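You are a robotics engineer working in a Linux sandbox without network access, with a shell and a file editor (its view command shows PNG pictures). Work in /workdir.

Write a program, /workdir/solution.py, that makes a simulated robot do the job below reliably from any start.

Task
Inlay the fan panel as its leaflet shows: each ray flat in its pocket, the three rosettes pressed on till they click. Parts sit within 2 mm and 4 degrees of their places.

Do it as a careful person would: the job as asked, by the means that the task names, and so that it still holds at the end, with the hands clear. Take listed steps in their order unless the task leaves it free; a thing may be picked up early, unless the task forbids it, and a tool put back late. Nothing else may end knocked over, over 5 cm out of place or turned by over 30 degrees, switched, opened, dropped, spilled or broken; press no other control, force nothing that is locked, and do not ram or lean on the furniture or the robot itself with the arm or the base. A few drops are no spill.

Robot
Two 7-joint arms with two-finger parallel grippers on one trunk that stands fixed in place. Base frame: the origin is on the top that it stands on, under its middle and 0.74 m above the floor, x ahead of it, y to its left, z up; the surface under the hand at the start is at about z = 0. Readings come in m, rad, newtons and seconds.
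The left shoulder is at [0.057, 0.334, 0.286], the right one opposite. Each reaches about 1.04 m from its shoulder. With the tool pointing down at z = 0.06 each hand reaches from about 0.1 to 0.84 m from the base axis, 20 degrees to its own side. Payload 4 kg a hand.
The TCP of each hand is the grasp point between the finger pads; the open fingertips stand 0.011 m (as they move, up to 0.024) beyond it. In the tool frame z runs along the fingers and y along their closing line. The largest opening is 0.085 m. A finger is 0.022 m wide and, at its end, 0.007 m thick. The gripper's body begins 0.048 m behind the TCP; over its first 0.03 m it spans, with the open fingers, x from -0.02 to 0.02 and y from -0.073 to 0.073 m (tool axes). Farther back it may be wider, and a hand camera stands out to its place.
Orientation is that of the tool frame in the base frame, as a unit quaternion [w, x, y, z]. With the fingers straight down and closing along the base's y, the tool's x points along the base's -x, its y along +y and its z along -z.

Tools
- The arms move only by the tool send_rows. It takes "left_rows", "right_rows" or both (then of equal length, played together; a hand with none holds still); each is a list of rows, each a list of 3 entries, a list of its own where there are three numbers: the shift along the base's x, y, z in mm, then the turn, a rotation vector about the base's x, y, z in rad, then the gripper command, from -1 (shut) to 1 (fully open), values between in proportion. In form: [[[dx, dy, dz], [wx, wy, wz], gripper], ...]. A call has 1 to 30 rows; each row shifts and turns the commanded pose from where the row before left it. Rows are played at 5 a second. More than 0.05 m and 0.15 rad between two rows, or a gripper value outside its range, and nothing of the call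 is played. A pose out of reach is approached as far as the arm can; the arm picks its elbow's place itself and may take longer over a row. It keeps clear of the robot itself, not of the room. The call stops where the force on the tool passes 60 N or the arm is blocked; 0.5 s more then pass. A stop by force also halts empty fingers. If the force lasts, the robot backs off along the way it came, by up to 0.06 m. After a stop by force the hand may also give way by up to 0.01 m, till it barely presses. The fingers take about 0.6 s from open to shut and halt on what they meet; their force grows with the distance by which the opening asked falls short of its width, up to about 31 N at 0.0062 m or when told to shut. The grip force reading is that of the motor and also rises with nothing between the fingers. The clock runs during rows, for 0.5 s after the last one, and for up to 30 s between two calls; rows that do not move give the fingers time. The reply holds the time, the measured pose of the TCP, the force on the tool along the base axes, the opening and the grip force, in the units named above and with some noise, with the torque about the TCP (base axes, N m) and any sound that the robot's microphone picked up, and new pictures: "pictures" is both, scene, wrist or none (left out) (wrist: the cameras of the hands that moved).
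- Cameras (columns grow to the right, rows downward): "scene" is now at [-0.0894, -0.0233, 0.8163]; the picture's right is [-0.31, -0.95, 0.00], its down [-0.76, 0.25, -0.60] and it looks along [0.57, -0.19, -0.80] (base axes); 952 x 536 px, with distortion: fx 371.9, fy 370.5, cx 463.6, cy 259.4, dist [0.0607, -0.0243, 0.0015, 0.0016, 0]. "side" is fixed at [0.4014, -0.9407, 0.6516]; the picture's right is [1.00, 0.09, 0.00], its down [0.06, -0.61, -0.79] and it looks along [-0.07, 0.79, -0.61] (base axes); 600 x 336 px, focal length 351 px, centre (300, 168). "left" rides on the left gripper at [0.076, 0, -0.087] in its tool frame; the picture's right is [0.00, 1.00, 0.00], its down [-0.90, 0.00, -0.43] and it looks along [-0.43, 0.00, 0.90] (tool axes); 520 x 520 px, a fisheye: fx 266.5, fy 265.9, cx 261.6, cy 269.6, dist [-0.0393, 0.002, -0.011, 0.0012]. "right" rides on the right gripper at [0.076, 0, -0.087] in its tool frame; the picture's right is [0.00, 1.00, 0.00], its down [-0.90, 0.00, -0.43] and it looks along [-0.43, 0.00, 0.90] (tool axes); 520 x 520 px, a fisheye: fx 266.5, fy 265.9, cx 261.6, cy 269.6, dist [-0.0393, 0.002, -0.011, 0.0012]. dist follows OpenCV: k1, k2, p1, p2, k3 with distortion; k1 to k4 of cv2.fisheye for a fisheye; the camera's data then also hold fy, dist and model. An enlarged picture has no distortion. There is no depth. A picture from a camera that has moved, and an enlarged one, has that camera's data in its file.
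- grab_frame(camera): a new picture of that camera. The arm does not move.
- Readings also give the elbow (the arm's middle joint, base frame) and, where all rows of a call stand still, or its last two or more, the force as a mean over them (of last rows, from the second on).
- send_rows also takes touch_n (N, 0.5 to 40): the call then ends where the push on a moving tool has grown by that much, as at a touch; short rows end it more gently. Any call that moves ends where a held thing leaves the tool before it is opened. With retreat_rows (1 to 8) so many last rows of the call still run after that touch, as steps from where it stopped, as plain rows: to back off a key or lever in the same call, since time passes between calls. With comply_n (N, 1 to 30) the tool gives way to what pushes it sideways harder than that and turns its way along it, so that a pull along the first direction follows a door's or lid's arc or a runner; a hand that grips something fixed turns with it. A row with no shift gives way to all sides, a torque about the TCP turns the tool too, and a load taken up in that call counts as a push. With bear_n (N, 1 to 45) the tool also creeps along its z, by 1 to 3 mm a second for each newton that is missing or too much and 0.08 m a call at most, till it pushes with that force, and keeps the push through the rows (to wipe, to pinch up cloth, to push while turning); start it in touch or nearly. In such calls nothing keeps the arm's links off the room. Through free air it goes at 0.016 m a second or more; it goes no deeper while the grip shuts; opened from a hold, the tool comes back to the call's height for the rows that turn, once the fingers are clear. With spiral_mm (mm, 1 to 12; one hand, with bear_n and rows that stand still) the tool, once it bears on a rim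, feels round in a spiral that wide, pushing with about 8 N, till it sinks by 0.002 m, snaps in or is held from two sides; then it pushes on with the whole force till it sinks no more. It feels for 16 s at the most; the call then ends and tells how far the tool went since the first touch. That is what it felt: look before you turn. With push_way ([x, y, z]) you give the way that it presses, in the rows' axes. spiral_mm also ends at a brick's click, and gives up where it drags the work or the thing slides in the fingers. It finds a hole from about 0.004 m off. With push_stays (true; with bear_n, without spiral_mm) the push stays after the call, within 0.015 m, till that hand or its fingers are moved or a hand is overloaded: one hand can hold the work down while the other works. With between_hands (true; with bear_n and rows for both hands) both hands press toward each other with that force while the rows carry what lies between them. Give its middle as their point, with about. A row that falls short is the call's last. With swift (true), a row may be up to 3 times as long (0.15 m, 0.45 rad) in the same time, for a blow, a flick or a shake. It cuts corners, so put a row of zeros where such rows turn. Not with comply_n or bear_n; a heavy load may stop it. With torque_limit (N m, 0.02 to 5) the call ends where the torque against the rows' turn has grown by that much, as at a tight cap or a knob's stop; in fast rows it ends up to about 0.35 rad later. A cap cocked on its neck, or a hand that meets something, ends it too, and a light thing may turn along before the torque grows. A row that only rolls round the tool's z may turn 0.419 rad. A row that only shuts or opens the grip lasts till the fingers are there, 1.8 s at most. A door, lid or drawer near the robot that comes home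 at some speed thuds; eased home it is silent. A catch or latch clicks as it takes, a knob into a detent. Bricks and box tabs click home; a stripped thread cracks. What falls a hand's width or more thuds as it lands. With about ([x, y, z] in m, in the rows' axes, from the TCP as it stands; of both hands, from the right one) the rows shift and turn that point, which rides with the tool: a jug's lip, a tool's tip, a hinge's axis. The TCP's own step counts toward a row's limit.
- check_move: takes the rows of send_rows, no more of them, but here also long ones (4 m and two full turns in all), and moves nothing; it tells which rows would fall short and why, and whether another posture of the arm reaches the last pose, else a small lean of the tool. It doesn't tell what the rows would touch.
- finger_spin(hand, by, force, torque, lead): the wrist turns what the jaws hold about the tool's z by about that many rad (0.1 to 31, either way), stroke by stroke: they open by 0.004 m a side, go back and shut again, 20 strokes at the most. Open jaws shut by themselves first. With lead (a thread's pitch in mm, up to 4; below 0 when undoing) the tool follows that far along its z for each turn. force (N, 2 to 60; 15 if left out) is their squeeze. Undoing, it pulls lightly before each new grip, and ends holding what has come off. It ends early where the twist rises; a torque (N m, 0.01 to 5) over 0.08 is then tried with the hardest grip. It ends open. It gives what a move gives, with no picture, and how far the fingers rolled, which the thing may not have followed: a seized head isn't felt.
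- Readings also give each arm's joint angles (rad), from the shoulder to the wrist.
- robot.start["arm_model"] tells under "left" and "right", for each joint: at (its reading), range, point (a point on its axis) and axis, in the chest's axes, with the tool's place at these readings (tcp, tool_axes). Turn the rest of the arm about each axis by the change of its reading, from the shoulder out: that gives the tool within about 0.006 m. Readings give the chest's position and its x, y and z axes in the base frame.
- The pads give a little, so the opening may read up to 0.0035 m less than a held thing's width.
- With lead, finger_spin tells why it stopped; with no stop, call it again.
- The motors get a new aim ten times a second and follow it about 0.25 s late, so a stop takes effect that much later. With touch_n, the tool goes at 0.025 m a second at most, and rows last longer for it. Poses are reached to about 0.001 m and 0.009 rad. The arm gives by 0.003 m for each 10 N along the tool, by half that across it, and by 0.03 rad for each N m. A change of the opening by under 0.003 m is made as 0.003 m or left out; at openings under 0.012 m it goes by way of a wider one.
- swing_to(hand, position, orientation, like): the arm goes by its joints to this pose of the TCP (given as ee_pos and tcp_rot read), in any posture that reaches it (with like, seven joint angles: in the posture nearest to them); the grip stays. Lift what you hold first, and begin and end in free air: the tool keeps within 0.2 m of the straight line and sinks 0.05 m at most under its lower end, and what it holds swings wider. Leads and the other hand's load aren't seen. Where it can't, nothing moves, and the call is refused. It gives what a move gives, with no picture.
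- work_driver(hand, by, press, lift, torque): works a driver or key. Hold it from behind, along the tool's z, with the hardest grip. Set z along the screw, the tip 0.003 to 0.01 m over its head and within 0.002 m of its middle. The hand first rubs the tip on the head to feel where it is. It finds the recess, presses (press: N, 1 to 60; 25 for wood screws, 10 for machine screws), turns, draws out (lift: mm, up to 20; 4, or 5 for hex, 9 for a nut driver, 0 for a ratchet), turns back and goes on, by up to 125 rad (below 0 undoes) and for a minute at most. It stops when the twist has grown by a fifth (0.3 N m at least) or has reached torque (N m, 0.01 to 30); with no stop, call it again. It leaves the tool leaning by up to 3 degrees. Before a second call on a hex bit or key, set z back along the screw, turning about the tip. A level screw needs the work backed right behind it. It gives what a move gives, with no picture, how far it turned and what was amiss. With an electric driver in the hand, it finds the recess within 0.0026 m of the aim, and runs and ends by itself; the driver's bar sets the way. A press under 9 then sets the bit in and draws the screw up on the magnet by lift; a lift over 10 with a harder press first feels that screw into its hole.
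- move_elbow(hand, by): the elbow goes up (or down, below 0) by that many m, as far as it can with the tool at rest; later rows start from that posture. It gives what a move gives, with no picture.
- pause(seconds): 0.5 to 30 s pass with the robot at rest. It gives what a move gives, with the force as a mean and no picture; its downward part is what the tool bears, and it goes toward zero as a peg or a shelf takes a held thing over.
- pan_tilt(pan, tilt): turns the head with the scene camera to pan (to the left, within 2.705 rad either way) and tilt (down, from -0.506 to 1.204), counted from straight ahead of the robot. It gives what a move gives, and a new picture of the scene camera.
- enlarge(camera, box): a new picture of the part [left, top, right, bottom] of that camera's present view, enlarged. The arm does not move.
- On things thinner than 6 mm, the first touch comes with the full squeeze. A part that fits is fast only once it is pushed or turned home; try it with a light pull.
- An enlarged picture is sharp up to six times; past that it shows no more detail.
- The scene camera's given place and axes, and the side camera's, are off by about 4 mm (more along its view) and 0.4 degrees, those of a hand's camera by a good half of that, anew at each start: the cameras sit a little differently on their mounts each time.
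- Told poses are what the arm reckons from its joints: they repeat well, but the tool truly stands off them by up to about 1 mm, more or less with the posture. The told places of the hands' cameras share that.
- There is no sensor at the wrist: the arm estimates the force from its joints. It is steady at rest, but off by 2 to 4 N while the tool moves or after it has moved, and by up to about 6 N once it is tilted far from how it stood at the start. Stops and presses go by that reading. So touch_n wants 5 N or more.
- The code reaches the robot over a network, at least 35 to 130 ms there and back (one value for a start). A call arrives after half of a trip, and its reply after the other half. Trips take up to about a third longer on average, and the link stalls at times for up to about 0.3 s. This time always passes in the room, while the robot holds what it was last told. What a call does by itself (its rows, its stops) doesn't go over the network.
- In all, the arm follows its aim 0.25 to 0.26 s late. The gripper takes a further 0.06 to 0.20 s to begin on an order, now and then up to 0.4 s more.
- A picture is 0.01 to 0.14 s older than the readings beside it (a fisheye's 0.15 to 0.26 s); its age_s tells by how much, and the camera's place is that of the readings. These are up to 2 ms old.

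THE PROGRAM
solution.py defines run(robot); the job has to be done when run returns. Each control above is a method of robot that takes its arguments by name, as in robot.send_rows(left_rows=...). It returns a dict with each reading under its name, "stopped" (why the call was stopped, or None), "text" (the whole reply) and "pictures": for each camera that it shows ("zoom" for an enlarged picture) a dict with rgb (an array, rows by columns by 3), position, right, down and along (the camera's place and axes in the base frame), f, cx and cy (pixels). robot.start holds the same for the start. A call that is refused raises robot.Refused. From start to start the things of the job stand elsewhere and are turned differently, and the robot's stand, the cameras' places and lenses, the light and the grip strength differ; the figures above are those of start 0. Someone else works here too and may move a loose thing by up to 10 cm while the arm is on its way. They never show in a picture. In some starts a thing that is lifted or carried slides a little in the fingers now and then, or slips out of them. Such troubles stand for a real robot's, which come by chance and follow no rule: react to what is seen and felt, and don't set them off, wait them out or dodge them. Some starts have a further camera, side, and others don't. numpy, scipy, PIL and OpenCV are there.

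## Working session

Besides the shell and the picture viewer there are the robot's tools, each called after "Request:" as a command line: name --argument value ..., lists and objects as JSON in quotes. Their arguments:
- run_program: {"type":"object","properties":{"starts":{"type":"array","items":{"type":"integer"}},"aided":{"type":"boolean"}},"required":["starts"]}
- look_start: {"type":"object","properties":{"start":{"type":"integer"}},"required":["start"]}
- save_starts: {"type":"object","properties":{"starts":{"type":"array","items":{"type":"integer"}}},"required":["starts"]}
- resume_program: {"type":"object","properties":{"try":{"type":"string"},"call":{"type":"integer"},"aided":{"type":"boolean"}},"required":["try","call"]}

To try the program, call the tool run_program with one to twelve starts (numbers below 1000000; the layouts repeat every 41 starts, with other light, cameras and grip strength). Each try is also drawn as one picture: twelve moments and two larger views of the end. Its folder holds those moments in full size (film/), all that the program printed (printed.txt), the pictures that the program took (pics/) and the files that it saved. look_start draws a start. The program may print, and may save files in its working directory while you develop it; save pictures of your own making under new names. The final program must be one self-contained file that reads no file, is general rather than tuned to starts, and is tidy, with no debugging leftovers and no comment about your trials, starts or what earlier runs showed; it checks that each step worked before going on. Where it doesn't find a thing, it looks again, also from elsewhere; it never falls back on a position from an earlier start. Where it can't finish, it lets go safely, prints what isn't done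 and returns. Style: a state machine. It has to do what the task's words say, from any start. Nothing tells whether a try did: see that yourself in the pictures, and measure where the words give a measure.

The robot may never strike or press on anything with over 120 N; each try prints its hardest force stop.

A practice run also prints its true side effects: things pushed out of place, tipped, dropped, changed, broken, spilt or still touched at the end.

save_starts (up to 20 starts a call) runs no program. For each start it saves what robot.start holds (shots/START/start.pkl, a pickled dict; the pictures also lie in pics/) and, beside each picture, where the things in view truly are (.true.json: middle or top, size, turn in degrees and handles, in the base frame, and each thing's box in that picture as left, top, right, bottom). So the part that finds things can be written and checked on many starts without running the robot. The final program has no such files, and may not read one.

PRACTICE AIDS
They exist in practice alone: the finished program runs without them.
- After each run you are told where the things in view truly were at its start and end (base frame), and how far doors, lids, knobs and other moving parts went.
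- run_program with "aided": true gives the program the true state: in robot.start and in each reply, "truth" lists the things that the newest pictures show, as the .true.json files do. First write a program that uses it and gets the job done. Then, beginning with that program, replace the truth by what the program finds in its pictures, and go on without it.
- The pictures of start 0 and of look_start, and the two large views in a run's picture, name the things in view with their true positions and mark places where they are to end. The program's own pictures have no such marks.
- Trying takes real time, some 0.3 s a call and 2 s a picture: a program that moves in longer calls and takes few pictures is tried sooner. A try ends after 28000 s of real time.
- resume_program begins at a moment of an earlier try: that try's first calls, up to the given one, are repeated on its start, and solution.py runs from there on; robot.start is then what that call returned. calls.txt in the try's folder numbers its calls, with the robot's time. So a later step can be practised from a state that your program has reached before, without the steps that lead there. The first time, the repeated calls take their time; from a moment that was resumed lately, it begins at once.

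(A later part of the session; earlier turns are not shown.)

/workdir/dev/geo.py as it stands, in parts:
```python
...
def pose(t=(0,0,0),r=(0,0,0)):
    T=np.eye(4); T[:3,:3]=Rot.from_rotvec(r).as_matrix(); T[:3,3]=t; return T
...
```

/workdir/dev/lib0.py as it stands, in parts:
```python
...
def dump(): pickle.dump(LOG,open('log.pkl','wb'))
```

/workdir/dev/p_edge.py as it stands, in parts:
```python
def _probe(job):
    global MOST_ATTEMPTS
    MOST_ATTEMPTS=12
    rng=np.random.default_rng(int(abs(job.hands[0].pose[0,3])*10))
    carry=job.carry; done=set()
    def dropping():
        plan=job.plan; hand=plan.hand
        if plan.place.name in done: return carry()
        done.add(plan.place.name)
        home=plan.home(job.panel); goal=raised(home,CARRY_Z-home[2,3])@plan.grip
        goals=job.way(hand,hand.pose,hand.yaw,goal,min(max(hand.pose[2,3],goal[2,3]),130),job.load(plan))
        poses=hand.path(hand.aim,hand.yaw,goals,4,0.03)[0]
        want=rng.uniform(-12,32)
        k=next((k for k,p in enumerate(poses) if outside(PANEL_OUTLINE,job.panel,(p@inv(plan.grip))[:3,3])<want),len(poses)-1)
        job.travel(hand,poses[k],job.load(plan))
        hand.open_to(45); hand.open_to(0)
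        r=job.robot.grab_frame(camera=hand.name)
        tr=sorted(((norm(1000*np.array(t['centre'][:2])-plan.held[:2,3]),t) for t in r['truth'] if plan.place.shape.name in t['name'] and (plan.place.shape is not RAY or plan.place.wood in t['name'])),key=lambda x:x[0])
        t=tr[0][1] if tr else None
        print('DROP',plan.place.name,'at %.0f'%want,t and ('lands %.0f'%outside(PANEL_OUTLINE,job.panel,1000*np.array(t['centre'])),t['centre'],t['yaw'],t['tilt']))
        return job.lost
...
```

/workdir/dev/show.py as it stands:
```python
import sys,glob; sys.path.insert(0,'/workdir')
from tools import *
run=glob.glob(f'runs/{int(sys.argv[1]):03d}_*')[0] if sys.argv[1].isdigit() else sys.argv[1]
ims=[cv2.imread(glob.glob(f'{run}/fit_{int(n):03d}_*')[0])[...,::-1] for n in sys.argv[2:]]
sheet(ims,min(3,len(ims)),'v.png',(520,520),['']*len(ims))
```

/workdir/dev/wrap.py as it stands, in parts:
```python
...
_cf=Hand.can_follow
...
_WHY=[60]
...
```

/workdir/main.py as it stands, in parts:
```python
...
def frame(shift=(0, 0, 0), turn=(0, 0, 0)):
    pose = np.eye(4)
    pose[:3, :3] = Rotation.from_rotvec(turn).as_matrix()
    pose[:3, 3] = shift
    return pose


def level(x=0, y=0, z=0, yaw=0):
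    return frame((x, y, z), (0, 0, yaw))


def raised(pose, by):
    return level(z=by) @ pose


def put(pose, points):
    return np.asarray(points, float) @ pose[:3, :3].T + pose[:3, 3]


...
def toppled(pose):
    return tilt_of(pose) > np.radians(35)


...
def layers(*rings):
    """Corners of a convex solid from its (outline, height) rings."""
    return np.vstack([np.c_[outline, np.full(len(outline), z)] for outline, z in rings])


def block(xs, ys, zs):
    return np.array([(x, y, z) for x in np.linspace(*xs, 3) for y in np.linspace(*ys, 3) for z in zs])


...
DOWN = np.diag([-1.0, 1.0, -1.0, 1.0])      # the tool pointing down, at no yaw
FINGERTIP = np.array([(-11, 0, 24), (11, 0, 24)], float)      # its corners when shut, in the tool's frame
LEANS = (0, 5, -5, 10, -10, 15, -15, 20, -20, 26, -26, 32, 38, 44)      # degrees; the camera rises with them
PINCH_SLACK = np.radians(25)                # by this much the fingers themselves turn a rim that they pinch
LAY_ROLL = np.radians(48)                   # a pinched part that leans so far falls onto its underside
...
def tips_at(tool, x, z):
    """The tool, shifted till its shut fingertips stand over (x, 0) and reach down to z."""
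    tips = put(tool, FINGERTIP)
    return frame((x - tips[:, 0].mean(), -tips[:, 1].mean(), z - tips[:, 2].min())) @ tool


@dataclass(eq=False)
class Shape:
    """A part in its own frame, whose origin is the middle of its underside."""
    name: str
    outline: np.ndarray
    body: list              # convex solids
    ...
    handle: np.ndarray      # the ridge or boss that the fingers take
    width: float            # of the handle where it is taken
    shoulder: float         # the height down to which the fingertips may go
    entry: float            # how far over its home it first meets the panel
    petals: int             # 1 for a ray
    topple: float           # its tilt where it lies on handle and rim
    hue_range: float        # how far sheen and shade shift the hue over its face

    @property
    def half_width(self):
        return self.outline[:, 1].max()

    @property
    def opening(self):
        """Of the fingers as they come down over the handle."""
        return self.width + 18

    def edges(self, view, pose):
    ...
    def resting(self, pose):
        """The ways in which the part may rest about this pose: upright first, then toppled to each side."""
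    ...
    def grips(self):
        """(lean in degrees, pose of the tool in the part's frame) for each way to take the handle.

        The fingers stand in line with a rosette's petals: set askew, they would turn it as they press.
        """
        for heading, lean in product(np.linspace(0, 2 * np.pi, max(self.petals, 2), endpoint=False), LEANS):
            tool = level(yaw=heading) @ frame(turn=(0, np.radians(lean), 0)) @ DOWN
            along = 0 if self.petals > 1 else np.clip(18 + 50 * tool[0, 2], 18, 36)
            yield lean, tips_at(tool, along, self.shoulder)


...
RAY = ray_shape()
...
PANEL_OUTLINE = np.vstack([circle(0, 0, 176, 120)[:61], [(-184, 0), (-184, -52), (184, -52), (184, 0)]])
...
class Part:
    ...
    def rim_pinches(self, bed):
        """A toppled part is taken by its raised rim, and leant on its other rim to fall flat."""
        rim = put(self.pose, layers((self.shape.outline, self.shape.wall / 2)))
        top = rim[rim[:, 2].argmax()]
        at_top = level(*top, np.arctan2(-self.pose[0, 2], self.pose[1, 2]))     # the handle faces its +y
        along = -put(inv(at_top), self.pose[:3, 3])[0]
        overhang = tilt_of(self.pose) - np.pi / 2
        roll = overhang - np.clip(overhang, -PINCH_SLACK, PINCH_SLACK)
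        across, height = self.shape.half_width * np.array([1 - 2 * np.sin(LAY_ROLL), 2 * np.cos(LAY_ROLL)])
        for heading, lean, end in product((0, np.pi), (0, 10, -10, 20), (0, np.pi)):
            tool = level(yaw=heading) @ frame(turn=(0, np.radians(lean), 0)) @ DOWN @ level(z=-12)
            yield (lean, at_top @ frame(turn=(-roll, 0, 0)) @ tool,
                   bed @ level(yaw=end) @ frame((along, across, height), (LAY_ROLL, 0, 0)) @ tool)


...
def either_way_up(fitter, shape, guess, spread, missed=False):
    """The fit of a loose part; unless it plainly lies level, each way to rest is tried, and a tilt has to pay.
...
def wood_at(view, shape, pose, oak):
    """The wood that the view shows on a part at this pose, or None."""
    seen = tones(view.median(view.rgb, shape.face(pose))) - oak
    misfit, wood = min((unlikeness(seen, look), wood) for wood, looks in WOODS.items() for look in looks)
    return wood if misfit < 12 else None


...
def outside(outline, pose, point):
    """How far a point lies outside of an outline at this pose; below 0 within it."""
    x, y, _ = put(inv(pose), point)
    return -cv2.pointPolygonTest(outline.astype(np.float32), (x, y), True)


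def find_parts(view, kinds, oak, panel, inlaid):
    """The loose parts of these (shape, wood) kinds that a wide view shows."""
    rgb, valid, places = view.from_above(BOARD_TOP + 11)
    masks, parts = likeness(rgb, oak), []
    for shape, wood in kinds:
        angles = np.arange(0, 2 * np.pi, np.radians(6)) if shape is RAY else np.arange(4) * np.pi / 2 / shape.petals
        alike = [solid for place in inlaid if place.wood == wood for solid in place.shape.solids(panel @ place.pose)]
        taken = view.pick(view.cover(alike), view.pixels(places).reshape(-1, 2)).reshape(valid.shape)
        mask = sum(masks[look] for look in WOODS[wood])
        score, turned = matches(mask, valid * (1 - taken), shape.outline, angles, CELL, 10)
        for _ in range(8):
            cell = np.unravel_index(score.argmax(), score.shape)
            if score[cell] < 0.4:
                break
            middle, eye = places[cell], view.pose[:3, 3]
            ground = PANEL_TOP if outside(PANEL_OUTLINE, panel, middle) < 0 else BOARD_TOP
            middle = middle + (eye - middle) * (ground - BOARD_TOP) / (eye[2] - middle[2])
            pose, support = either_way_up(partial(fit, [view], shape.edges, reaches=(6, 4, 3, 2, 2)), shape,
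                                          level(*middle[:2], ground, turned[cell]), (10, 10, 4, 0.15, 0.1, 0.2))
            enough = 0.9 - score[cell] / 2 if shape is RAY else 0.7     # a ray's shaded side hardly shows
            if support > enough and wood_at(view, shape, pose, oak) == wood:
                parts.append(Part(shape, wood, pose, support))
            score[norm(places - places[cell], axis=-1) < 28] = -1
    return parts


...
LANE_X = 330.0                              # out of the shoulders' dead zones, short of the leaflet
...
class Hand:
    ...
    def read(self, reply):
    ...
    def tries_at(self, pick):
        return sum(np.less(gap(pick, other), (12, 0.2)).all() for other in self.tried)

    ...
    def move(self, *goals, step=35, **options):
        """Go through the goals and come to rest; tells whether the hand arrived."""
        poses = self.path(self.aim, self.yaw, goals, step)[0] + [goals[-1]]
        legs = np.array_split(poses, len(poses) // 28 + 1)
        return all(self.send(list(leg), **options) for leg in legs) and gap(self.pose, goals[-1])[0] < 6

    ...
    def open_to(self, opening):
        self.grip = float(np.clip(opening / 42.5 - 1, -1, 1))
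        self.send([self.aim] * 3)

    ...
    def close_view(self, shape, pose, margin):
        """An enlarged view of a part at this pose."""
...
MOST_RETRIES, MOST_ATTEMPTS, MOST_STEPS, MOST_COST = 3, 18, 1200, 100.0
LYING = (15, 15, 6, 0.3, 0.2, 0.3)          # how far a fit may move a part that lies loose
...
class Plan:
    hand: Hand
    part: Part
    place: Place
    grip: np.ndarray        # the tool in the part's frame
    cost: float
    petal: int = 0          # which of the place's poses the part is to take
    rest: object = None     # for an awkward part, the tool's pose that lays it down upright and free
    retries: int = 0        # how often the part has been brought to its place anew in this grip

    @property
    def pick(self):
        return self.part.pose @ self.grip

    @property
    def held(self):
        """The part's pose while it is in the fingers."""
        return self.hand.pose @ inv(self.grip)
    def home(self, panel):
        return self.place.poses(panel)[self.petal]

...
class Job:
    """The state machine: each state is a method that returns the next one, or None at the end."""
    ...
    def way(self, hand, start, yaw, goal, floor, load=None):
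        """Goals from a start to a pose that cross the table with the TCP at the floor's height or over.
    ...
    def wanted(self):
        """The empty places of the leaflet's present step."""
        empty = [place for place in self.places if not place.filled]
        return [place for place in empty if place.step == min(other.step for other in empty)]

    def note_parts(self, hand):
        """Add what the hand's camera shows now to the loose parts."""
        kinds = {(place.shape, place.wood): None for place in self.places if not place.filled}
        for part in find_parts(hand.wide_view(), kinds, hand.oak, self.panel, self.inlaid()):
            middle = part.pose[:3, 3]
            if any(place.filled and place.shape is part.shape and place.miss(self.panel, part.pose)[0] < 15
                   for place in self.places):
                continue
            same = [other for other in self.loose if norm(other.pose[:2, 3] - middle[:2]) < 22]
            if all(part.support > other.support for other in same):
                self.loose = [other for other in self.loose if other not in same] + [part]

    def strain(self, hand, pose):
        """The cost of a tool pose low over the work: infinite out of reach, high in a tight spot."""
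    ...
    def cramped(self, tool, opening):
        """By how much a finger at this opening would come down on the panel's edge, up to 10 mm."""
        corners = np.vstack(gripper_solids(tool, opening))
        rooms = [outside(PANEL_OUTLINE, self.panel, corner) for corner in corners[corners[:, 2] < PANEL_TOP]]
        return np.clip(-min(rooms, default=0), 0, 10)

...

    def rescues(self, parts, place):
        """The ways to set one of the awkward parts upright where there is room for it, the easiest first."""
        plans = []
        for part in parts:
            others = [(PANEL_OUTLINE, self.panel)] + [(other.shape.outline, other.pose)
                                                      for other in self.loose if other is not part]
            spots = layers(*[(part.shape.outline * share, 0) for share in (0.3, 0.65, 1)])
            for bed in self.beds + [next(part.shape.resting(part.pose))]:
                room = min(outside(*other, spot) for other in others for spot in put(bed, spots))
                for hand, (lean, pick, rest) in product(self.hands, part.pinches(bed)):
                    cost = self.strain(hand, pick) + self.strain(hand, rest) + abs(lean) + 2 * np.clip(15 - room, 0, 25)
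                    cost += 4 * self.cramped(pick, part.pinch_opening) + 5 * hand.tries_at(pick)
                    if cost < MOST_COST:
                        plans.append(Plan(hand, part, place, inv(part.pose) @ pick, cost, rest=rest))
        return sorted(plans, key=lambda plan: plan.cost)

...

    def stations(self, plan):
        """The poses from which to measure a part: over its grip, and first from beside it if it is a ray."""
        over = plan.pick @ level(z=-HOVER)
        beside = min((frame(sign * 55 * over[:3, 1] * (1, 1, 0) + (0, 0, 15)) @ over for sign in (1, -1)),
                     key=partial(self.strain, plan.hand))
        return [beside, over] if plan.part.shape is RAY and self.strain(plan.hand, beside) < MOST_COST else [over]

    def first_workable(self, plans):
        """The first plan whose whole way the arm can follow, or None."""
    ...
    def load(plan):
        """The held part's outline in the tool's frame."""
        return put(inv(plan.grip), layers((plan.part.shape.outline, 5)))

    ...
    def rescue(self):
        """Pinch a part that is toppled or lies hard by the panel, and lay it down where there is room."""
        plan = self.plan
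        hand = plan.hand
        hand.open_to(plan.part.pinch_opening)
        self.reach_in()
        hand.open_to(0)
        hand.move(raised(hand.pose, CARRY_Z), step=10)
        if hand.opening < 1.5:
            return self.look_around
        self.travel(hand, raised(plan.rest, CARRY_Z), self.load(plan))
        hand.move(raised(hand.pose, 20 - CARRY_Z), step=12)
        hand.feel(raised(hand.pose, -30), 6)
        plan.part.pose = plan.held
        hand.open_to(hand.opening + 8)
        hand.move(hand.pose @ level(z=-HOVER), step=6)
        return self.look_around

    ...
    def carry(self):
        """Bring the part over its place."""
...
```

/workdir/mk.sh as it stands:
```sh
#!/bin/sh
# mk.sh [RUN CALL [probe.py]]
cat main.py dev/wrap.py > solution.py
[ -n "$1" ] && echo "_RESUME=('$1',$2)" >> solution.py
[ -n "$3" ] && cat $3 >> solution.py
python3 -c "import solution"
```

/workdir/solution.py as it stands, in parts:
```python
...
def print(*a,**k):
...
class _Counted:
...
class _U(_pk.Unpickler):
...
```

```bash
cd /workdir && python3 - <<'EOF'
s=open('main.py').read()
def rep(a,b):
    global s
    assert s.count(a)==1,(s.count(a),a)
    s=s.replace(a,b)
rep('''    return np.array([(x, y, z) for x in np.linspace(*xs, 3) for y in np.linspace(*ys, 3) for z in zs])''',
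    '''    return np.array(list(product(np.linspace(*xs, 3), np.linspace(*ys, 3), np.linspace(*zs, 5))))''')
rep('''    return frame((x - tips[:, 0].mean(), -tips[:, 1].mean(), z - tips[:, 2].min())) @ tool

''','''    return frame((x - tips[:, 0].mean(), -tips[:, 1].mean(), z - tips[:, 2].min())) @ tool


def tips_round(tool, x, z):
    """The same for a round handle: leaning fingers go a little past it, so that their low corners take it."""
    return frame(5.5 * tool[:3, 2] * (1, 1, 0)) @ tips_at(tool, x, z)

''')
rep('''            along = 0 if self.petals > 1 else np.clip(18 + 50 * tool[0, 2], 18, 36)
            yield lean, tips_at(tool, along, self.shoulder)
''','''            if self.petals > 1:
                yield lean, tips_round(tool, 0, self.shoulder)
            else:
                yield lean, tips_at(tool, np.clip(18 + 50 * tool[0, 2], 18, 36), self.shoulder)
''')
a=s.index('    @property\n    def pinch_opening'); b=s.index('        """A toppled part is taken by its raised rim')
s=s[:a]+'''    def pinches(self):
        """(lean, opening, tool at the part, tool that lays it upright at the origin) for each way to move it."""
        if toppled(self.pose):
            return list(self.rim_pinches())
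        pinches = [(lean, self.shape.opening, self.pose @ grip, grip) for lean, grip in self.shape.grips()]
        return pinches + list(self.end_pinches()) if self.shape is RAY else pinches

    def end_pinches(self):
        """A ray is taken by the two ends of its ridge: the fingers need no room beside it, and lean across it."""
        middle = (self.shape.handle[:, 0].min() + self.shape.handle[:, 0].max()) / 2
        for heading, lean, aside in product((-np.pi / 2, np.pi / 2), LEANS, (0, 5, -5)):
            if aside == 0 or abs(lean) <= 20:
                tool = level(yaw=heading) @ frame(turn=(0, np.radians(lean), 0)) @ DOWN
                tool = level(y=aside) @ tips_round(tool, middle, self.shape.shoulder) @ level(z=WIDE_SHORTFALL)
                yield lean, 85, self.pose @ tool, tool

    def rim_pinches(self):
'''+s[b:]
rep('''        for heading, lean, end in product((0, np.pi), (0, 10, -10, 20), (0, np.pi)):
''','''        for heading, lean in product((0, np.pi), (0, 10, -10, 20, 32)):
''')
rep('''            yield (lean, at_top @ frame(turn=(-roll, 0, 0)) @ tool,
                   bed @ level(yaw=end) @ frame((along, across, height), (LAY_ROLL, 0, 0)) @ tool)
''','''            yield (lean, self.shape.wall + 19, at_top @ frame(turn=(-roll, 0, 0)) @ tool,
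                   frame((along, across, height), (LAY_ROLL, 0, 0)) @ tool)
''')
rep('''LEANS = (0, 5''','''WIDE_SHORTFALL = 10.0                       # fingers that stand wide open end this much short of that
LEANS = (0, 5''')
# seeing
rep('''    """The loose parts of these (shape, wood) kinds that a wide view shows."""''',
    '''    """The loose parts that a wide view shows; kinds maps each (shape, wood) to how much fainter it may be."""''')
rep('''    for shape, wood in kinds:
''','''    for (shape, wood), slack in kinds.items():
''')
rep('''            if support > enough and wood_at''','''            if support > enough - slack and wood_at''')
rep('''    rest: object = None     # for an awkward part, the tool's pose that lays it down upright and free
''','''    rest: object = None     # for an awkward part, the tool's pose that lays it down upright and free
    opening: float = 0.0    # and that of the fingers as they come to pinch it
''')
rep('''        """Add what the hand's camera shows now to the loose parts."""
        kinds = {(place.shape, place.wood): None for place in self.places if not place.filled}
''','''        """Add what the hand's camera shows now to the loose parts, with a keener eye for those that are next."""
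        kinds = {(place.shape, place.wood): 0.2 * (place in self.wanted()) for place in self.places if not place.filled}
''')
rep('''            if all(part.support > other.support for other in same):
                self.loose = [other for other in self.loose if other not in same] + [part]
''','''            if all(part.support > other.support for other in same) and self.confirm(hand, part):
                self.loose = [other for other in self.loose if other not in same] + [part]

    @staticmethod
    def confirm(hand, part):
        """Whether a part that a wide view suggests is there; a doubtful one is measured in an enlarged view."""
        if part.support > 0.75 and not toppled(part.pose):
            return True
        view = hand.close_view(part.shape, part.pose, 14)
        part.pose, part.support = either_way_up(partial(fit_part, [view], part.shape), part.shape, part.pose, LYING)
        return part.support > 0.5 and wood_at(view, part.shape, part.pose, hand.oak) == part.wood
''')
a=s.index('    def rescues(self, parts, place):'); b=s.index('    def stations(self, plan):')
s=s[:a]+'''    def beds_for(self, part):
        """(pose, cost) for each bed to lay a part on: best with room all round, in easy reach."""
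        others = [(PANEL_OUTLINE, self.panel)] + [(other.shape.outline, other.pose)
                                                  for other in self.loose if other is not part]
        spots = layers(*[(part.shape.outline * share, 0) for share in (0.3, 0.65, 1)])
        for bed, end in product(self.beds + [next(part.shape.resting(part.pose))], (0, np.pi)):
            bed = bed @ level(yaw=end)
            room = min(outside(*other, spot) for other in others for spot in put(bed, spots))
            yield bed, 2 * np.clip(15 - room, 0, 25) + abs(bed[0, 3] - LANE_X) / 15

    def rescues(self, parts, place):
        """The ways to set one of the parts upright where it is easily taken, the easiest first."""
        plans = []
        for part in parts:
            beds = list(self.beds_for(part))
            for hand, (lean, opening, pick, lay) in product(self.hands, part.pinches()):
                cost = self.strain(hand, pick) + abs(lean) + 4 * self.cramped(pick, opening) + 5 * hand.tries_at(pick)
                for bed, bed_cost in beds if cost < MOST_COST else ():
                    total = cost + bed_cost + self.strain(hand, bed @ lay)
                    if total < 1.5 * MOST_COST:
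                        plans.append(Plan(hand, part, place, inv(part.pose) @ pick, total, 0, bed @ lay, opening))
        return sorted(plans, key=lambda plan: plan.cost)

    def next_plan(self, parts, places):
        """The plan to follow for these parts and places, or None; one that no grip brings home is moved first."""
        awkward = [part for part in parts if self.awkward(part)]
        return (self.first_workable(self.rescues(awkward, places[0]))
                or self.first_workable(self.plans([part for part in parts if not toppled(part.pose)], places))
                or self.first_workable(self.rescues([part for part in parts if part not in awkward], places[0])))

'''+s[b:]
rep('''        """Pinch a part that is toppled or lies hard by the panel, and lay it down where there is room."""''',
    '''        """Pinch a part that is toppled or lies hard by the panel or an arm, and lay it down where there is room."""''')
rep('hand.open_to(plan.part.pinch_opening)','hand.open_to(plan.opening)')
open('main.py','w').write(s)
EOF
awk 'length>120' main.py; cat > dev/p_from.py <<'EOF'

def _probe(job_unused):
    pass
def run(robot):
    """Resume an unlogged try: borrow the calibration from a logged one of the same start."""
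    robot=_Counted(robot)
    run_,call,filled,beds=_FROM
    snaps=_pk.load(open(f'/workdir/runs/{run_}/snaps.pkl','rb'))
    u=_U(_io.BytesIO(snaps[max(c for c in snaps if c<=call)][1])); u.robot=robot; job=Job.__new__(Job); job.__dict__.update(u.load()); job.robot=robot
    for h in job.hands:
        h.read(robot.start); h.aim=h.pose; h.parked=False; h.grip=1.0; h.shunned=[]; h.tried=[]
    for p in job.places: p.filled=filled(p); p.attempts=0
    job.plan=None; job.holding=False; job.searches=0; job.find_panel=job.survey
    try: job.run()
    except Exception: print(_tb.format_exc())
    finally: _pk.dump(_LOG,open('log.pkl','wb')); _pk.dump(_SNAP,open('snaps.pkl','wb'))
EOF
./mk.sh "" "" dev/p_from.py && echo "_FROM=('064_start243',135,lambda p:p.wood=='walnut' and p.shape is RAY or p.name.endswith('7'),None)" >> solution.py && python3 -c "import solution"
```

```text
(no output)
```

Request:
resume_program --try "063_start243" --call 150 --aided true

```text
start 243: the program ran to its end; ended at 674 s after 284 calls; force stops 0; side effects: none; picture: runs/065_start243/film.png
truly, at the start (base frame, m): fan panel middle [0.255, 0.058, 0.021], turned -88.0 degrees; walnut ray middle [0.305, 0.34, 0.021], turned -90.0 degrees; lime ray middle [0.195, -0.233, 0.021], turned 90.0 degrees; cherry ray middle [0.185, 0.34, 0.021], turned -90.0 degrees; lime ray middle [0.365, 0.34, 0.021], turned 90.0 degrees; walnut ray middle [0.335, -0.233, 0.021], turned 90.0 degrees; lime ray middle [0.466, -0.31, 0.02], turned 61.0 degrees; cherry ray middle [0.265, -0.233, 0.021], turned -90.0 degrees; lime ray middle [0.245, 0.34, 0.021], turned 90.0 degrees; walnut ray middle [0.425, 0.34, 0.021], turned -90.0 degrees; large rosette middle [0.223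, -0.372, 0.02], turned 70.0 degrees; small rosette middle [0.205, 0.46, 0.02], turned -90.0 degrees; small rosette middle [0.295, 0.445, 0.02], turned -10.0 degrees; fan panel leaflet middle [0.573, 0.119, 0.133], turned -90.0 degrees; duster middle [0.507, 0.592, 0.018], its own corners [[0.566, 0.649, 0.003], [0.608, 0.572, 0.007], [0.37, 0.54, 0.001], [0.537, 0.665, 0.009]], 31% lying open; ray board middle [0.305, 0.385, 0.005], turned -90.0 degrees
truly, at the end (base frame, m): fan panel middle [0.255, 0.058, 0.021], turned -88.0 degrees; walnut ray middle [0.294, 0.059, 0.032], turned 2.0 degrees; lime ray middle [0.241, 0.144, 0.032], turned 62.0 degrees; cherry ray middle [0.273, -0.005, 0.032], turned -38.0 degrees; lime ray middle [0.288, 0.025, 0.032], turned -18.0 degrees; walnut ray middle [0.208, 0.155, 0.032], turned 82.0 degrees; lime ray middle [0.247, -0.028, 0.032], turned -58.0 degrees; cherry ray middle [0.268, 0.123, 0.032], turned 42.0 degrees; lime ray middle [0.286, 0.094, 0.032], turned 22.0 degrees; walnut ray middle [0.214, -0.041, 0.032], turned -78.0 degrees; large rosette middle [0.194, 0.056, 0.043], turned 62.0 degrees; small rosette middle [0.161, 0.213, 0.039], turned -133.0 degrees; small rosette middle [0.172, -0.103, 0.039], turned 2.0 degrees; duster middle [0.507, 0.592, 0.018], its own corners [[0.566, 0.649, 0.003], [0.608, 0.572, 0.007], [0.37, 0.54, 0.001], [0.537, 0.665, 0.009]], 31% lying open; orange t-shirt middle [0.241, 0.627, 0.043], its own corners (two of the hem, then the upper outer ends) [[0.25, 0.533, 0.004], [0.224, 0.637, 0.002], [0.369, 0.547, 0.011], [0.175, 0.562, 0.001]], the middle of its top edge [0.274, 0.737, 0.004], 12% lying open; ray board middle [0.305, 0.385, 0.005], turned -90.0 degrees
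The fan panel is inlaid.
```

```bash
cd /workdir && grep -E '^\[|refused|parts|send' runs/065_start243/dev.txt | cut -c1-250 | awk '!/refused/ || ++n<=5' | head -36; ./mk.sh "" "" dev/p_from.py && echo "_FROM=('064_start247',397,lambda p:p.name!='right small rosette',None)" >> solution.py
```

```text
[312 c0] survey leaflet [478.065 113.265   0.   ]
    #0 parts [('lr', 195, -231, 0.99), ('lr', 465, -310, 0.95), ('cl', 223, -372, 1.0)]
    #1 parts [('lr', 465, -310, 0.93), ('lr', 461, -309, 0.69), ('cl', 220, -373, 0.98)]
    #2 parts [('lr', 245, 339, 0.98), ('lr', 368, 339, 0.86), ('cr', 180, 369, 0.92), ('cr', 532, 272, 0.55), ('cr', 579, 233, 0.5), ('cr', 541, 221, 0.54), ('ws', 296, 445, 0.99), ('ws', 205, 460, 0.96)]
    #18 parts [('lr', 365, 339, 0.99), ('lr', 247, 338, 0.59), ('lr', 369, 340, 0.77), ('ws', 205, 459, 0.93), ('ws', 295, 445, 0.98)]
[347 c17] choose 
    refused right 8 [272.  -6.  67.] wrist [272.  -6. 377.] right hand would fall short: row 3, 4, 5, 6 (row 3: the arm would meet the robot's body; short by 0.047 m and 0.017 rad; another posture of the arm reaches the last pose)
    refused right 3 [180. 351.  43.] wrist [180. 351. 353.] right hand would fall short: row 3, 4, 5 (row 3: the arm would meet the robot's body; short by 0.047 m and 0.017 rad; no clear posture reaches the last pose from here; it does with the tool 
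    refused right 8 [284. -15.  69.] wrist [ 435. -132.  313.] right hand would fall short: row 6, 7 (row 6: the arm would meet the robot's body; short by 0.037 m and 0.0 rad; another posture of the arm reaches the last pose)
    refused right 4 [181. 336.  45.] wrist [182. 145. 289.] right hand would fall short: row 6 (row 6: the arm would meet the robot's body; short by 0.037 m and 0.0 rad; no clear posture reaches the last pose from here; it does with the tool turned b
    refused right 9 [274.  -7.  68.] wrist [295. -23. 377.] right hand would fall short: row 5, 6, 7 (row 5: the arm would meet the robot's body; short by 0.014 m and 0.0 rad; another posture of the arm reaches the last pose)
[353 c56] approach left cherry ray in pocket 3 cost 28 from [180. 369.   6.] lean 26
[362 c61] rescue 
    send l {'touch_n': 8} -> None [185.4 358.9  39.3] F [ 1.2 -1.9  2.8] {}
    send l {'touch_n': 6} -> stopped in row 6 (left hand): the force on the tool changed by as much as was asked; the commanded pose now li [309.2 329.1  40. ] F [ 1.  -2.3  2.5] {}
    send l {'touch_n': 6} -> stopped in row 2 (left hand): the force on the tool changed by as much as was asked; the commanded pose now li [309.2 329.   40. ] F [ 1.  -2.9  2.3] {}
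[380 c72] look_around 
    #21 parts [('lr', 365, 339, 0.99), ('lr', 246, 339, 0.85), ('cr', 304, 339, 0.99), ('cr', 354, 602, 0.57), ('ws', 294, 445, 0.95), ('ws', 204, 460, 0.89)]
[382 c75] choose 
[382 c76] approach left cherry ray in pocket 3 cost 6 from [304. 339.   6.] lean 0
[392 c81] grasp 
    send l {'touch_n': 8} -> None [304.5 321.1  45.3] F [-0.2 -0.2  2.5] {}
[397 c85] carry 
[400 c87] align 
[402 c91] lay_in 
    send l {'touch_n': 10} -> None [287.1 -16.7  56.2] F [-1.  -1.4  2.3] {}
[408 c95] press_flat 
    send l {'touch_n': 6} -> stopped in row 6 (left hand): the force on the tool changed by as much as was asked; the commanded pose now li [272.1  -5.6  66.5] F [-1.1 -0.2  2.8] {}
[411 c98] tick_off 
[411 c98] inspect 
[413 c100] choose 
[413 c101] approach left lime ray in pocket 4 cost 49 from [365. 339.   8.] lean 0
[420 c106] grasp 
    send l {'touch_n': 8} -> None [364.9 357.1  44.1] F [ 0.4 -0.4  2.5] {}
[424 c110] carry 
[429 c112] align 
```

Request:
resume_program --try "063_start247" --call 343 --aided true

```text
start 247: the program ran to its end; ended at 716 s after 126 calls; force stops 0; side effects: none; picture: runs/066_start247/film.png
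truly, at the start (base frame, m): fan panel middle [0.29, -0.149, 0.021], turned -84.0 degrees; walnut ray middle [0.305, 0.14, 0.021], turned -90.0 degrees; lime ray middle [0.195, -0.433, 0.021], turned 90.0 degrees; cherry ray middle [0.185, 0.14, 0.021], turned -90.0 degrees; lime ray middle [0.365, 0.14, 0.021], turned 90.0 degrees; walnut ray middle [0.48, -0.519, 0.015], turned 91.0 degrees; lime ray middle [0.394, -0.482, 0.021], turned 85.0 degrees; cherry ray middle [0.265, -0.433, 0.021], turned -90.0 degrees; lime ray middle [0.245, 0.14, 0.021], turned 90.0 degrees; walnut ray middle [0.425, 0.14, 0.021], turned -90.0 degrees; large rosette middle [0.27, -0.609, 0.02], turned -94.0 degrees; small rosette middle [0.223, 0.25, 0.02], turned 134.0 degrees; small rosette middle [0.295, 0.26, 0.02], turned -90.0 degrees; fan panel leaflet middle [0.574, -0.156, 0.133], turned -90.0 degrees; ray board middle [0.305, 0.185, 0.005], turned -90.0 degrees; duster middle [0.507, 0.392, 0.018], its own corners [[0.566, 0.449, 0.003], [0.609, 0.372, 0.007], [0.37, 0.34, 0.001], [0.538, 0.465, 0.009]], 31% lying open
truly, at the end (base frame, m): fan panel middle [0.29, -0.149, 0.021], turned -84.0 degrees; walnut ray middle [0.257, -0.251, 0.032], turned -74.0 degrees; lime ray middle [0.288, -0.236, 0.032], turned -54.0 degrees; cherry ray middle [0.312, -0.211, 0.032], turned -34.0 degrees; lime ray middle [0.319, -0.112, 0.032], turned 26.0 degrees; walnut ray middle [0.237, -0.056, 0.032], turned 86.0 degrees; lime ray middle [0.326, -0.18, 0.032], turned -14.0 degrees; cherry ray middle [0.299, -0.083, 0.032], turned 46.0 degrees; lime ray middle [0.271, -0.064, 0.032], turned 66.0 degrees; walnut ray middle [0.328, -0.145, 0.032], turned 6.0 degrees; large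 rosette middle [0.229, -0.155, 0.043], turned -114.0 degrees; small rosette middle [0.128, -0.32, 0.011], turned -125.0 degrees; small rosette middle [0.187, 0.0, 0.039], turned -84.0 degrees; rosette board middle [0.305, -0.485, 0.005], turned -90.0 degrees; orange t-shirt middle [0.241, 0.427, 0.043], its own corners (two of the hem, then the upper outer ends) [[0.25, 0.333, 0.004], [0.224, 0.437, 0.002], [0.369, 0.347, 0.011], [0.175, 0.362, 0.001]], the middle of its top edge [0.274, 0.537, 0.004], 12% lying open; duster middle [0.507, 0.392, 0.018], its own corners [[0.566, 0.449, 0.003], [0.609, 0.372, 0.007], [0.37, 0.34, 0.001], [0.538, 0.465, 0.009]], 31% lying open
truly, parts that move: door lever turns from 0 (shut) to 40 (open) degrees: -0 at the start, -0 to -0 on the way, -0 at the end
Stopping: no part for the right small rosette is in sight and in reach
Not done: right small rosette
```

```bash
cd /workdir && grep -E '^\[|refused|parts \[\(|send|sup 0.[5-9]' runs/066_start247/dev.txt | cut -c1-330 | awk '!/refused/ || ++n<=16' | head -50
```

```text
[562 c0] survey leaflet [ 471.61 -154.49    0.  ]
[581 c14] choose 
[581 c14] survey leaflet [ 471.61 -154.49    0.  ]
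    #9 parts [('ws', 126, -319, 0.53)]
    #11 small rosette sup 0.65 moved [2.2, 6.0, -1.8, 0.4, -1.0, 4.1] at [ 122.9 -321.2   14.3] yaw 123.9 tilt 47.0 w 85.1
    #21 small rosette sup 0.82 moved [0.4, -0.9, 0.3, 0.2, 0.0, -0.1] at [ 119.3 -321.6   16.5] yaw 124.0 tilt 133.2 w 85.1
    #25 parts [('ws', 121, -320, 0.75)]
    #27 small rosette sup 0.90 moved [5.8, 1.2, 3.9, -1.9, 0.4, 3.6] at [ 120.2 -319.6   17.3] yaw 179.6 tilt 132.9 w 85.1
    #29 small rosette sup 0.89 moved [6.5, -0.9, 10.4, 51.2, -46.1, -16.6] at [ 120.2 -319.6   17.4] yaw 179.6 tilt 132.9 w 85.1
    #34 small rosette sup 0.88 moved [-1.4, 6.3, 4.6, 7.1, -29.5, 18.2] at [ 120.2 -319.6   17.3] yaw -90.5 tilt 132.9 w 85.1
    #35 small rosette sup 0.88 moved [-5.9, -1.6, 4.0, -4.2, -4.9, 3.5] at [ 120.2 -319.6   17.3] yaw -0.4 tilt 132.9 w 85.1
    #37 small rosette sup 0.66 moved [-0.1, 0.0, 0.1, -0.0, -0.0, 0.0] at [ 123.5 -319.6   14.4] yaw 179.6 tilt 47.1 w 85.1
[619 c40] choose 
    refused left 7 [303. 245.  44.] wrist [326.  -9. 220.] left hand would fall short: row 3, 4, 5, 6 (row 3: the arm would meet the robot's body; short by 0.008 m and 0.0 rad; another posture of the arm reaches the last pose)
    refused left 3 [ 139. -313.   41.] wrist [ 222. -150.  291.] left hand would fall short: row 3, 4, 5 (row 3: the arm would meet the robot's body; short by 0.008 m and 0.0 rad; no clear posture reaches the last pose from here)
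    refused left 6 [326. 139.  46.] wrist [556. 140. 253.] left hand would fall short: row 3, 4, 5, 6, 7 (row 3: the arm would meet the robot's body; short by 0.038 m and 0.017 rad; another posture of the arm reaches the last pose)
    refused left 3 [ 140. -320.   43.] wrist [ 235. -321.  338.] left hand would fall short: row 3, 4, 5 (row 3: the arm would meet the robot's body; short by 0.038 m and 0.017 rad; no clear posture reaches the last pose from here)
    refused left 7 [305. 246.  44.] wrist [384.  19. 239.] left hand would fall short: row 3, 4, 5, 6 (row 3: the arm would meet the robot's body; short by 0.015 m and 0.017 rad; another posture of the arm reaches the last pose)
    refused left 3 [ 140. -316.   42.] wrist [ 230. -210.  319.] left hand would fall short: row 3, 4, 5 (row 3: the arm would meet the robot's body; short by 0.015 m and 0.017 rad; no clear posture reaches the last pose from here)
    refused left 7 [306. 247.  45.] wrist [430.  49. 249.] left hand would fall short: row 3, 4, 5, 6 (row 3: the arm would meet the robot's body; short by 0.025 m and 0.017 rad; another posture of the arm reaches the last pose)
    refused left 3 [ 140. -318.   43.] wrist [ 234. -265.  333.] left hand would fall short: row 3, 4, 5 (row 3: the arm would meet the robot's body; short by 0.025 m and 0.017 rad; no clear posture reaches the last pose from here)
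[629 c58] survey leaflet [ 471.61 -154.49    0.  ]
    #42 parts [('ws', 121, -320, 0.74)]
    #44 small rosette sup 0.84 moved [3.6, 0.3, 2.7, -1.3, 0.1, 3.3] at [ 120.3 -320.    17.7] yaw 179.5 tilt 133.0 w 85.1
    #46 small rosette sup 0.84 moved [6.1, 0.6, 8.1, 50.8, -45.8, -17.1] at [ 120.4 -320.    17.8] yaw 179.4 tilt 133.0 w 85.1
    #51 small rosette sup 0.84 moved [0.7, 4.7, 3.8, 7.3, -30.0, 17.8] at [ 120.3 -320.    17.7] yaw -90.4 tilt 133.0 w 85.1
    #52 small rosette sup 0.84 moved [-3.6, -0.7, 2.8, -3.6, -5.0, 3.2] at [ 120.3 -320.    17.7] yaw -0.5 tilt 133.0 w 85.1
    #54 small rosette sup 0.67 moved [-0.2, 0.0, 0.1, -0.0, 0.0, 0.0] at [ 123.7 -320.1   14.8] yaw 179.5 tilt 47.0 w 85.1
    #56 parts [('ws', 718, -76, 0.61)]
[680 c84] choose 
    refused left 7 [303. 245.  44.] wrist [326.  -9. 220.] left hand would fall short: row 2, 3, 4, 5 (row 2: the arm would meet the robot's body; short by 0.008 m and 0.017 rad; another posture of the arm reaches the last pose)
    refused left 3 [ 140. -314.   41.] wrist [ 222. -150.  291.] left hand would fall short: row 2, 3, 4 (row 2: the arm would meet the robot's body; short by 0.008 m and 0.017 rad; no clear posture reaches the last pose from here)
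    refused left 6 [326. 139.  46.] wrist [556. 140. 253.] left hand would fall short: row 2, 3, 4, 5, 6 (row 2: the arm would meet the robot's body; short by 0.039 m and 0.035 rad; another posture of the arm reaches the last pose)
    refused left 3 [ 140. -320.   43.] wrist [ 236. -321.  338.] left hand would fall short: row 2, 3, 4 (row 2: the arm would meet the robot's body; short by 0.039 m and 0.035 rad; no clear posture reaches the last pose from here)
    refused left 7 [305. 246.  44.] wrist [384.  19. 239.] left hand would fall short: row 2, 3, 4, 5 (row 2: the arm would meet the robot's body; short by 0.015 m and 0.017 rad; another posture of the arm reaches the last pose)
    refused left 3 [ 140. -316.   42.] wrist [ 231. -211.  319.] left hand would fall short: row 2, 3, 4 (row 2: the arm would meet the robot's body; short by 0.015 m and 0.017 rad; no clear posture reaches the last pose from here)
    refused left 7 [306. 247.  45.] wrist [430.  49. 249.] left hand would fall short: row 2, 3, 4, 5 (row 2: the arm would meet the robot's body; short by 0.026 m and 0.035 rad; another posture of the arm reaches the last pose)
    refused left 3 [ 140. -318.   43.] wrist [ 235. -265.  333.] left hand would fall short: row 2, 3, 4 (row 2: the arm would meet the robot's body; short by 0.026 m and 0.035 rad; no clear posture reaches the last pose from here)
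[680 c100] survey leaflet [ 471.61 -154.49    0.  ]
[713 c124] choose 
[713 c124] survey leaflet [ 471.61 -154.49    0.  ]
```

```bash
cd /workdir && python3 dev/show.py runs/066_start247 27 && python3 - <<'EOF'
s=open('main.py').read()
def rep(a,b):
    global s
    assert s.count(a)==1,(s.count(a),a)
    s=s.replace(a,b)
rep('''        roll = overhang - np.clip(overhang, -PINCH_SLACK, PINCH_SLACK)
''','')
rep('''        for heading, lean in product((0, np.pi), (0, 10, -10, 20, 32)):
''','''        for heading, lean, follow in product((0, np.pi), (0, 10, -10, 20, 32), (0, 0.5, 1)):
            slack = (1 - follow) * PINCH_SLACK
            roll = np.clip(overhang - np.clip(overhang, -slack, slack), -np.pi / 4, np.pi / 4)
''')
rep('''            yield (lean, self.shape.wall + 19, at_top''','''            yield (abs(lean) + 20 * follow, self.shape.wall + 19, at_top''')
open('main.py','w').write(s)
EOF
./mk.sh "" "" dev/p_from.py && echo "_FROM=('064_start247',397,lambda p:p.name!='right small rosette',None)" >> solution.py
```

```text
(no output)
```

View /workdir/v.png

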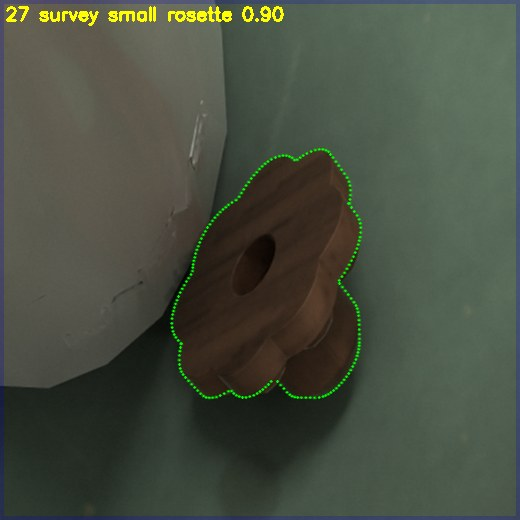

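Request:
resume_program --try "063_start247" --call 343 --aided true

```text
start 247: the program ran to its end; ended at 757 s after 233 calls; force stops 0; side effects: none; picture: runs/067_start247/film.png
truly, at the start (base frame, m): fan panel middle [0.29, -0.149, 0.021], turned -84.0 degrees; walnut ray middle [0.305, 0.14, 0.021], turned -90.0 degrees; lime ray middle [0.195, -0.433, 0.021], turned 90.0 degrees; cherry ray middle [0.185, 0.14, 0.021], turned -90.0 degrees; lime ray middle [0.365, 0.14, 0.021], turned 90.0 degrees; walnut ray middle [0.48, -0.519, 0.015], turned 91.0 degrees; lime ray middle [0.394, -0.482, 0.021], turned 85.0 degrees; cherry ray middle [0.265, -0.433, 0.021], turned -90.0 degrees; lime ray middle [0.245, 0.14, 0.021], turned 90.0 degrees; walnut ray middle [0.425, 0.14, 0.021], turned -90.0 degrees; large rosette middle [0.27, -0.609, 0.02], turned -94.0 degrees; small rosette middle [0.223, 0.25, 0.02], turned 134.0 degrees; small rosette middle [0.295, 0.26, 0.02], turned -90.0 degrees; fan panel leaflet middle [0.574, -0.156, 0.133], turned -90.0 degrees; ray board middle [0.305, 0.185, 0.005], turned -90.0 degrees; duster middle [0.507, 0.392, 0.018], its own corners [[0.566, 0.449, 0.003], [0.609, 0.372, 0.007], [0.37, 0.34, 0.001], [0.538, 0.465, 0.009]], 31% lying open
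truly, at the end (base frame, m): fan panel middle [0.29, -0.149, 0.021], turned -84.0 degrees; walnut ray middle [0.257, -0.251, 0.032], turned -74.0 degrees; lime ray middle [0.288, -0.236, 0.032], turned -54.0 degrees; cherry ray middle [0.312, -0.211, 0.032], turned -34.0 degrees; lime ray middle [0.319, -0.112, 0.032], turned 26.0 degrees; walnut ray middle [0.237, -0.056, 0.032], turned 86.0 degrees; lime ray middle [0.326, -0.18, 0.032], turned -14.0 degrees; cherry ray middle [0.299, -0.083, 0.032], turned 46.0 degrees; lime ray middle [0.271, -0.064, 0.032], turned 66.0 degrees; walnut ray middle [0.328, -0.145, 0.032], turned 6.0 degrees; large rosette middle [0.229, -0.155, 0.043], turned -114.0 degrees; small rosette middle [0.128, -0.32, 0.011], turned -125.0 degrees; small rosette middle [0.187, 0.0, 0.039], turned -84.0 degrees; rosette board middle [0.305, -0.485, 0.005], turned -90.0 degrees; orange t-shirt middle [0.241, 0.427, 0.043], its own corners (two of the hem, then the upper outer ends) [[0.25, 0.333, 0.004], [0.224, 0.437, 0.002], [0.369, 0.347, 0.011], [0.175, 0.362, 0.001]], the middle of its top edge [0.274, 0.537, 0.004], 12% lying open; duster middle [0.507, 0.392, 0.018], its own corners [[0.566, 0.449, 0.003], [0.609, 0.372, 0.007], [0.37, 0.34, 0.001], [0.538, 0.465, 0.009]], 31% lying open
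Stopping: no part for the right small rosette is in sight and in reach
Not done: right small rosette
```

```bash
cd /workdir && grep -E '^\[|refused|send' runs/067_start247/dev.txt | sed 's/hand would fall short//; s/another posture of the arm reaches the last pose/AP/; s/no clear posture reaches the last pose from here/NP/' | cut -c1-210 | awk '!/refused/ || (/refused right/ && ++n<=14)' | head -30
```

```text
[562 c0] survey leaflet [ 471.61 -154.49    0.  ]
[581 c14] choose 
[581 c14] survey leaflet [ 471.61 -154.49    0.  ]
[625 c40] choose 
    refused right 7 [288. 139.  46.] wrist [ 57. 138. 253.] right : row 4, 5 (row 4: the arm would meet the robot's body; short by 0.025 m and 0.0 rad; AP)
    refused right 3 [ 145. -320.   41.] wrist [ 356. -321.  268.] right : row 4 (row 4: the arm would meet the robot's body; short by 0.025 m and 0.0 rad; NP; it does with the tool turned by [0.0, 0.524, 0.0] r
    refused right 8 [289. 133.  44.] wrist [ 94. -32. 220.] right : row 2, 3, 4, 5, 8 (row 2: the arm would meet the robot's body; short by 0.007 m and 0.017 rad; AP)
    refused right 3 [ 142. -326.   41.] wrist [ 274. -491.  267.] right : row 2, 3, 4 (row 2: the arm would meet the robot's body; short by 0.007 m and 0.017 rad; NP)
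    refused right 7 [306. 247.  45.] wrist [430.  49. 249.] right : row 8, 9 (row 8: the arm would meet the robot's body; short by 0.024 m and 0.0 rad; AP)
    refused right 3 [ 145. -318.   41.] wrist [ 353. -266.  264.] right : row 8 (row 8: the arm would meet the robot's body; short by 0.024 m and 0.0 rad; NP; it does with the tool turned by [-0.052, 0.524, -0.
    refused right 7 [288. 137.  45.] wrist [ 61.  82. 250.] right : row 4, 5 (row 4: the arm would meet the robot's body; short by 0.028 m and 0.0 rad; AP)
    refused right 3 [ 145. -322.   41.] wrist [ 352. -377.  264.] right : row 4 (row 4: the arm would meet the robot's body; short by 0.028 m and 0.0 rad; NP; it does with the tool turned by [0.07, 0.524, 0.07]
    refused right 7 [303. 245.  44.] wrist [326.  -9. 220.] right : row 8, 9 (row 8: the arm would meet the robot's body; short by 0.035 m and 0.0 rad; AP)
    refused right 3 [ 142. -313.   41.] wrist [ 276. -150.  267.] right : row 8 (row 8: the arm would meet the robot's body; short by 0.035 m and 0.0 rad; NP)
    refused right 7 [305. 246.  44.] wrist [384.  19. 239.] right : row 8, 9 (row 8: the arm would meet the robot's body; short by 0.021 m and 0.0 rad; AP)
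    refused right 3 [ 144. -316.   40.] wrist [ 344. -211.  253.] right : row 8 (row 8: the arm would meet the robot's body; short by 0.021 m and 0.0 rad; NP; it does with the tool turned by [-0.122, 0.489, -0.
    refused right 7 [305. 246.  44.] wrist [384.  19. 239.] right : row 7, 8 (row 7: the arm would meet the robot's body; short by 0.041 m and 0.0 rad; AP)
    refused right 3 [ 142. -316.   42.] wrist [ 291. -211.  293.] right : row 7 (row 7: the arm would meet the robot's body; short by 0.041 m and 0.0 rad; NP)
[639 c118] survey leaflet [ 471.61 -154.49    0.  ]
[700 c144] choose 
[708 c206] survey leaflet [ 471.61 -154.49    0.  ]
[752 c231] choose 
[752 c231] survey leaflet [ 471.61 -154.49    0.  ]
```

```bash
cd /workdir && cp main.py dev/main_v12a.py && python3 - <<'EOF'
s=open('dev/p_edge.py').read()
a=s.index("        home=plan.home(job.panel)"); b=s.index("        hand.open_to(45)")
s=s[:a]+'''        hand.move(raised(hand.pose,70),step=15)
        for _ in range(40):
            d=rng.uniform(130,190); ang=rng.uniform(-1.1,1.1); out=np.array([np.cos(ang),np.sin(ang),0])
            spot=hand.shoulder*(1,1,0)+d*out
            if outside(PANEL_OUTLINE,job.panel,spot)<45 or hand.side*(spot[1]-job.panel[1,3])>400: continue
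            if any(o is not plan.part and outside(o.shape.outline,o.pose,spot)<25 for o in job.loose): continue
            goal=frame(spot+(0,0,95),np.cross((0,0,1),out)*np.radians(rng.uniform(30,42)))@level(yaw=rng.uniform(-np.pi,np.pi))@DOWN
            if job.strain(hand,goal)>10 or put(goal,job.load(plan))[:,2].min()<40: continue
            goals=job.way(hand,hand.pose,hand.yaw,goal,120,job.load(plan))
            if _cf(hand,goals): break
        else: return carry()
        hand.move(*goals); want=d
'''+s[b:]
s=s.replace("'lands %.0f'%outside(PANEL_OUTLINE,job.panel,1000*np.array(t['centre']))","'lands %.0f'%norm(1000*np.array(t['centre'][:2])-hand.shoulder[:2])")
s=s.replace("hand.open_to(45); hand.open_to(0)","hand.open_to(45); hand.open_to(0); hand.move(hand.pose@level(z=-40))").replace("MOST_ATTEMPTS=12","MOST_ATTEMPTS=12; _WHY[0]=0")
open('dev/p_col.py','w').write(s)
EOF
./mk.sh "" "" dev/p_col.py
```

```text
(no output)
```

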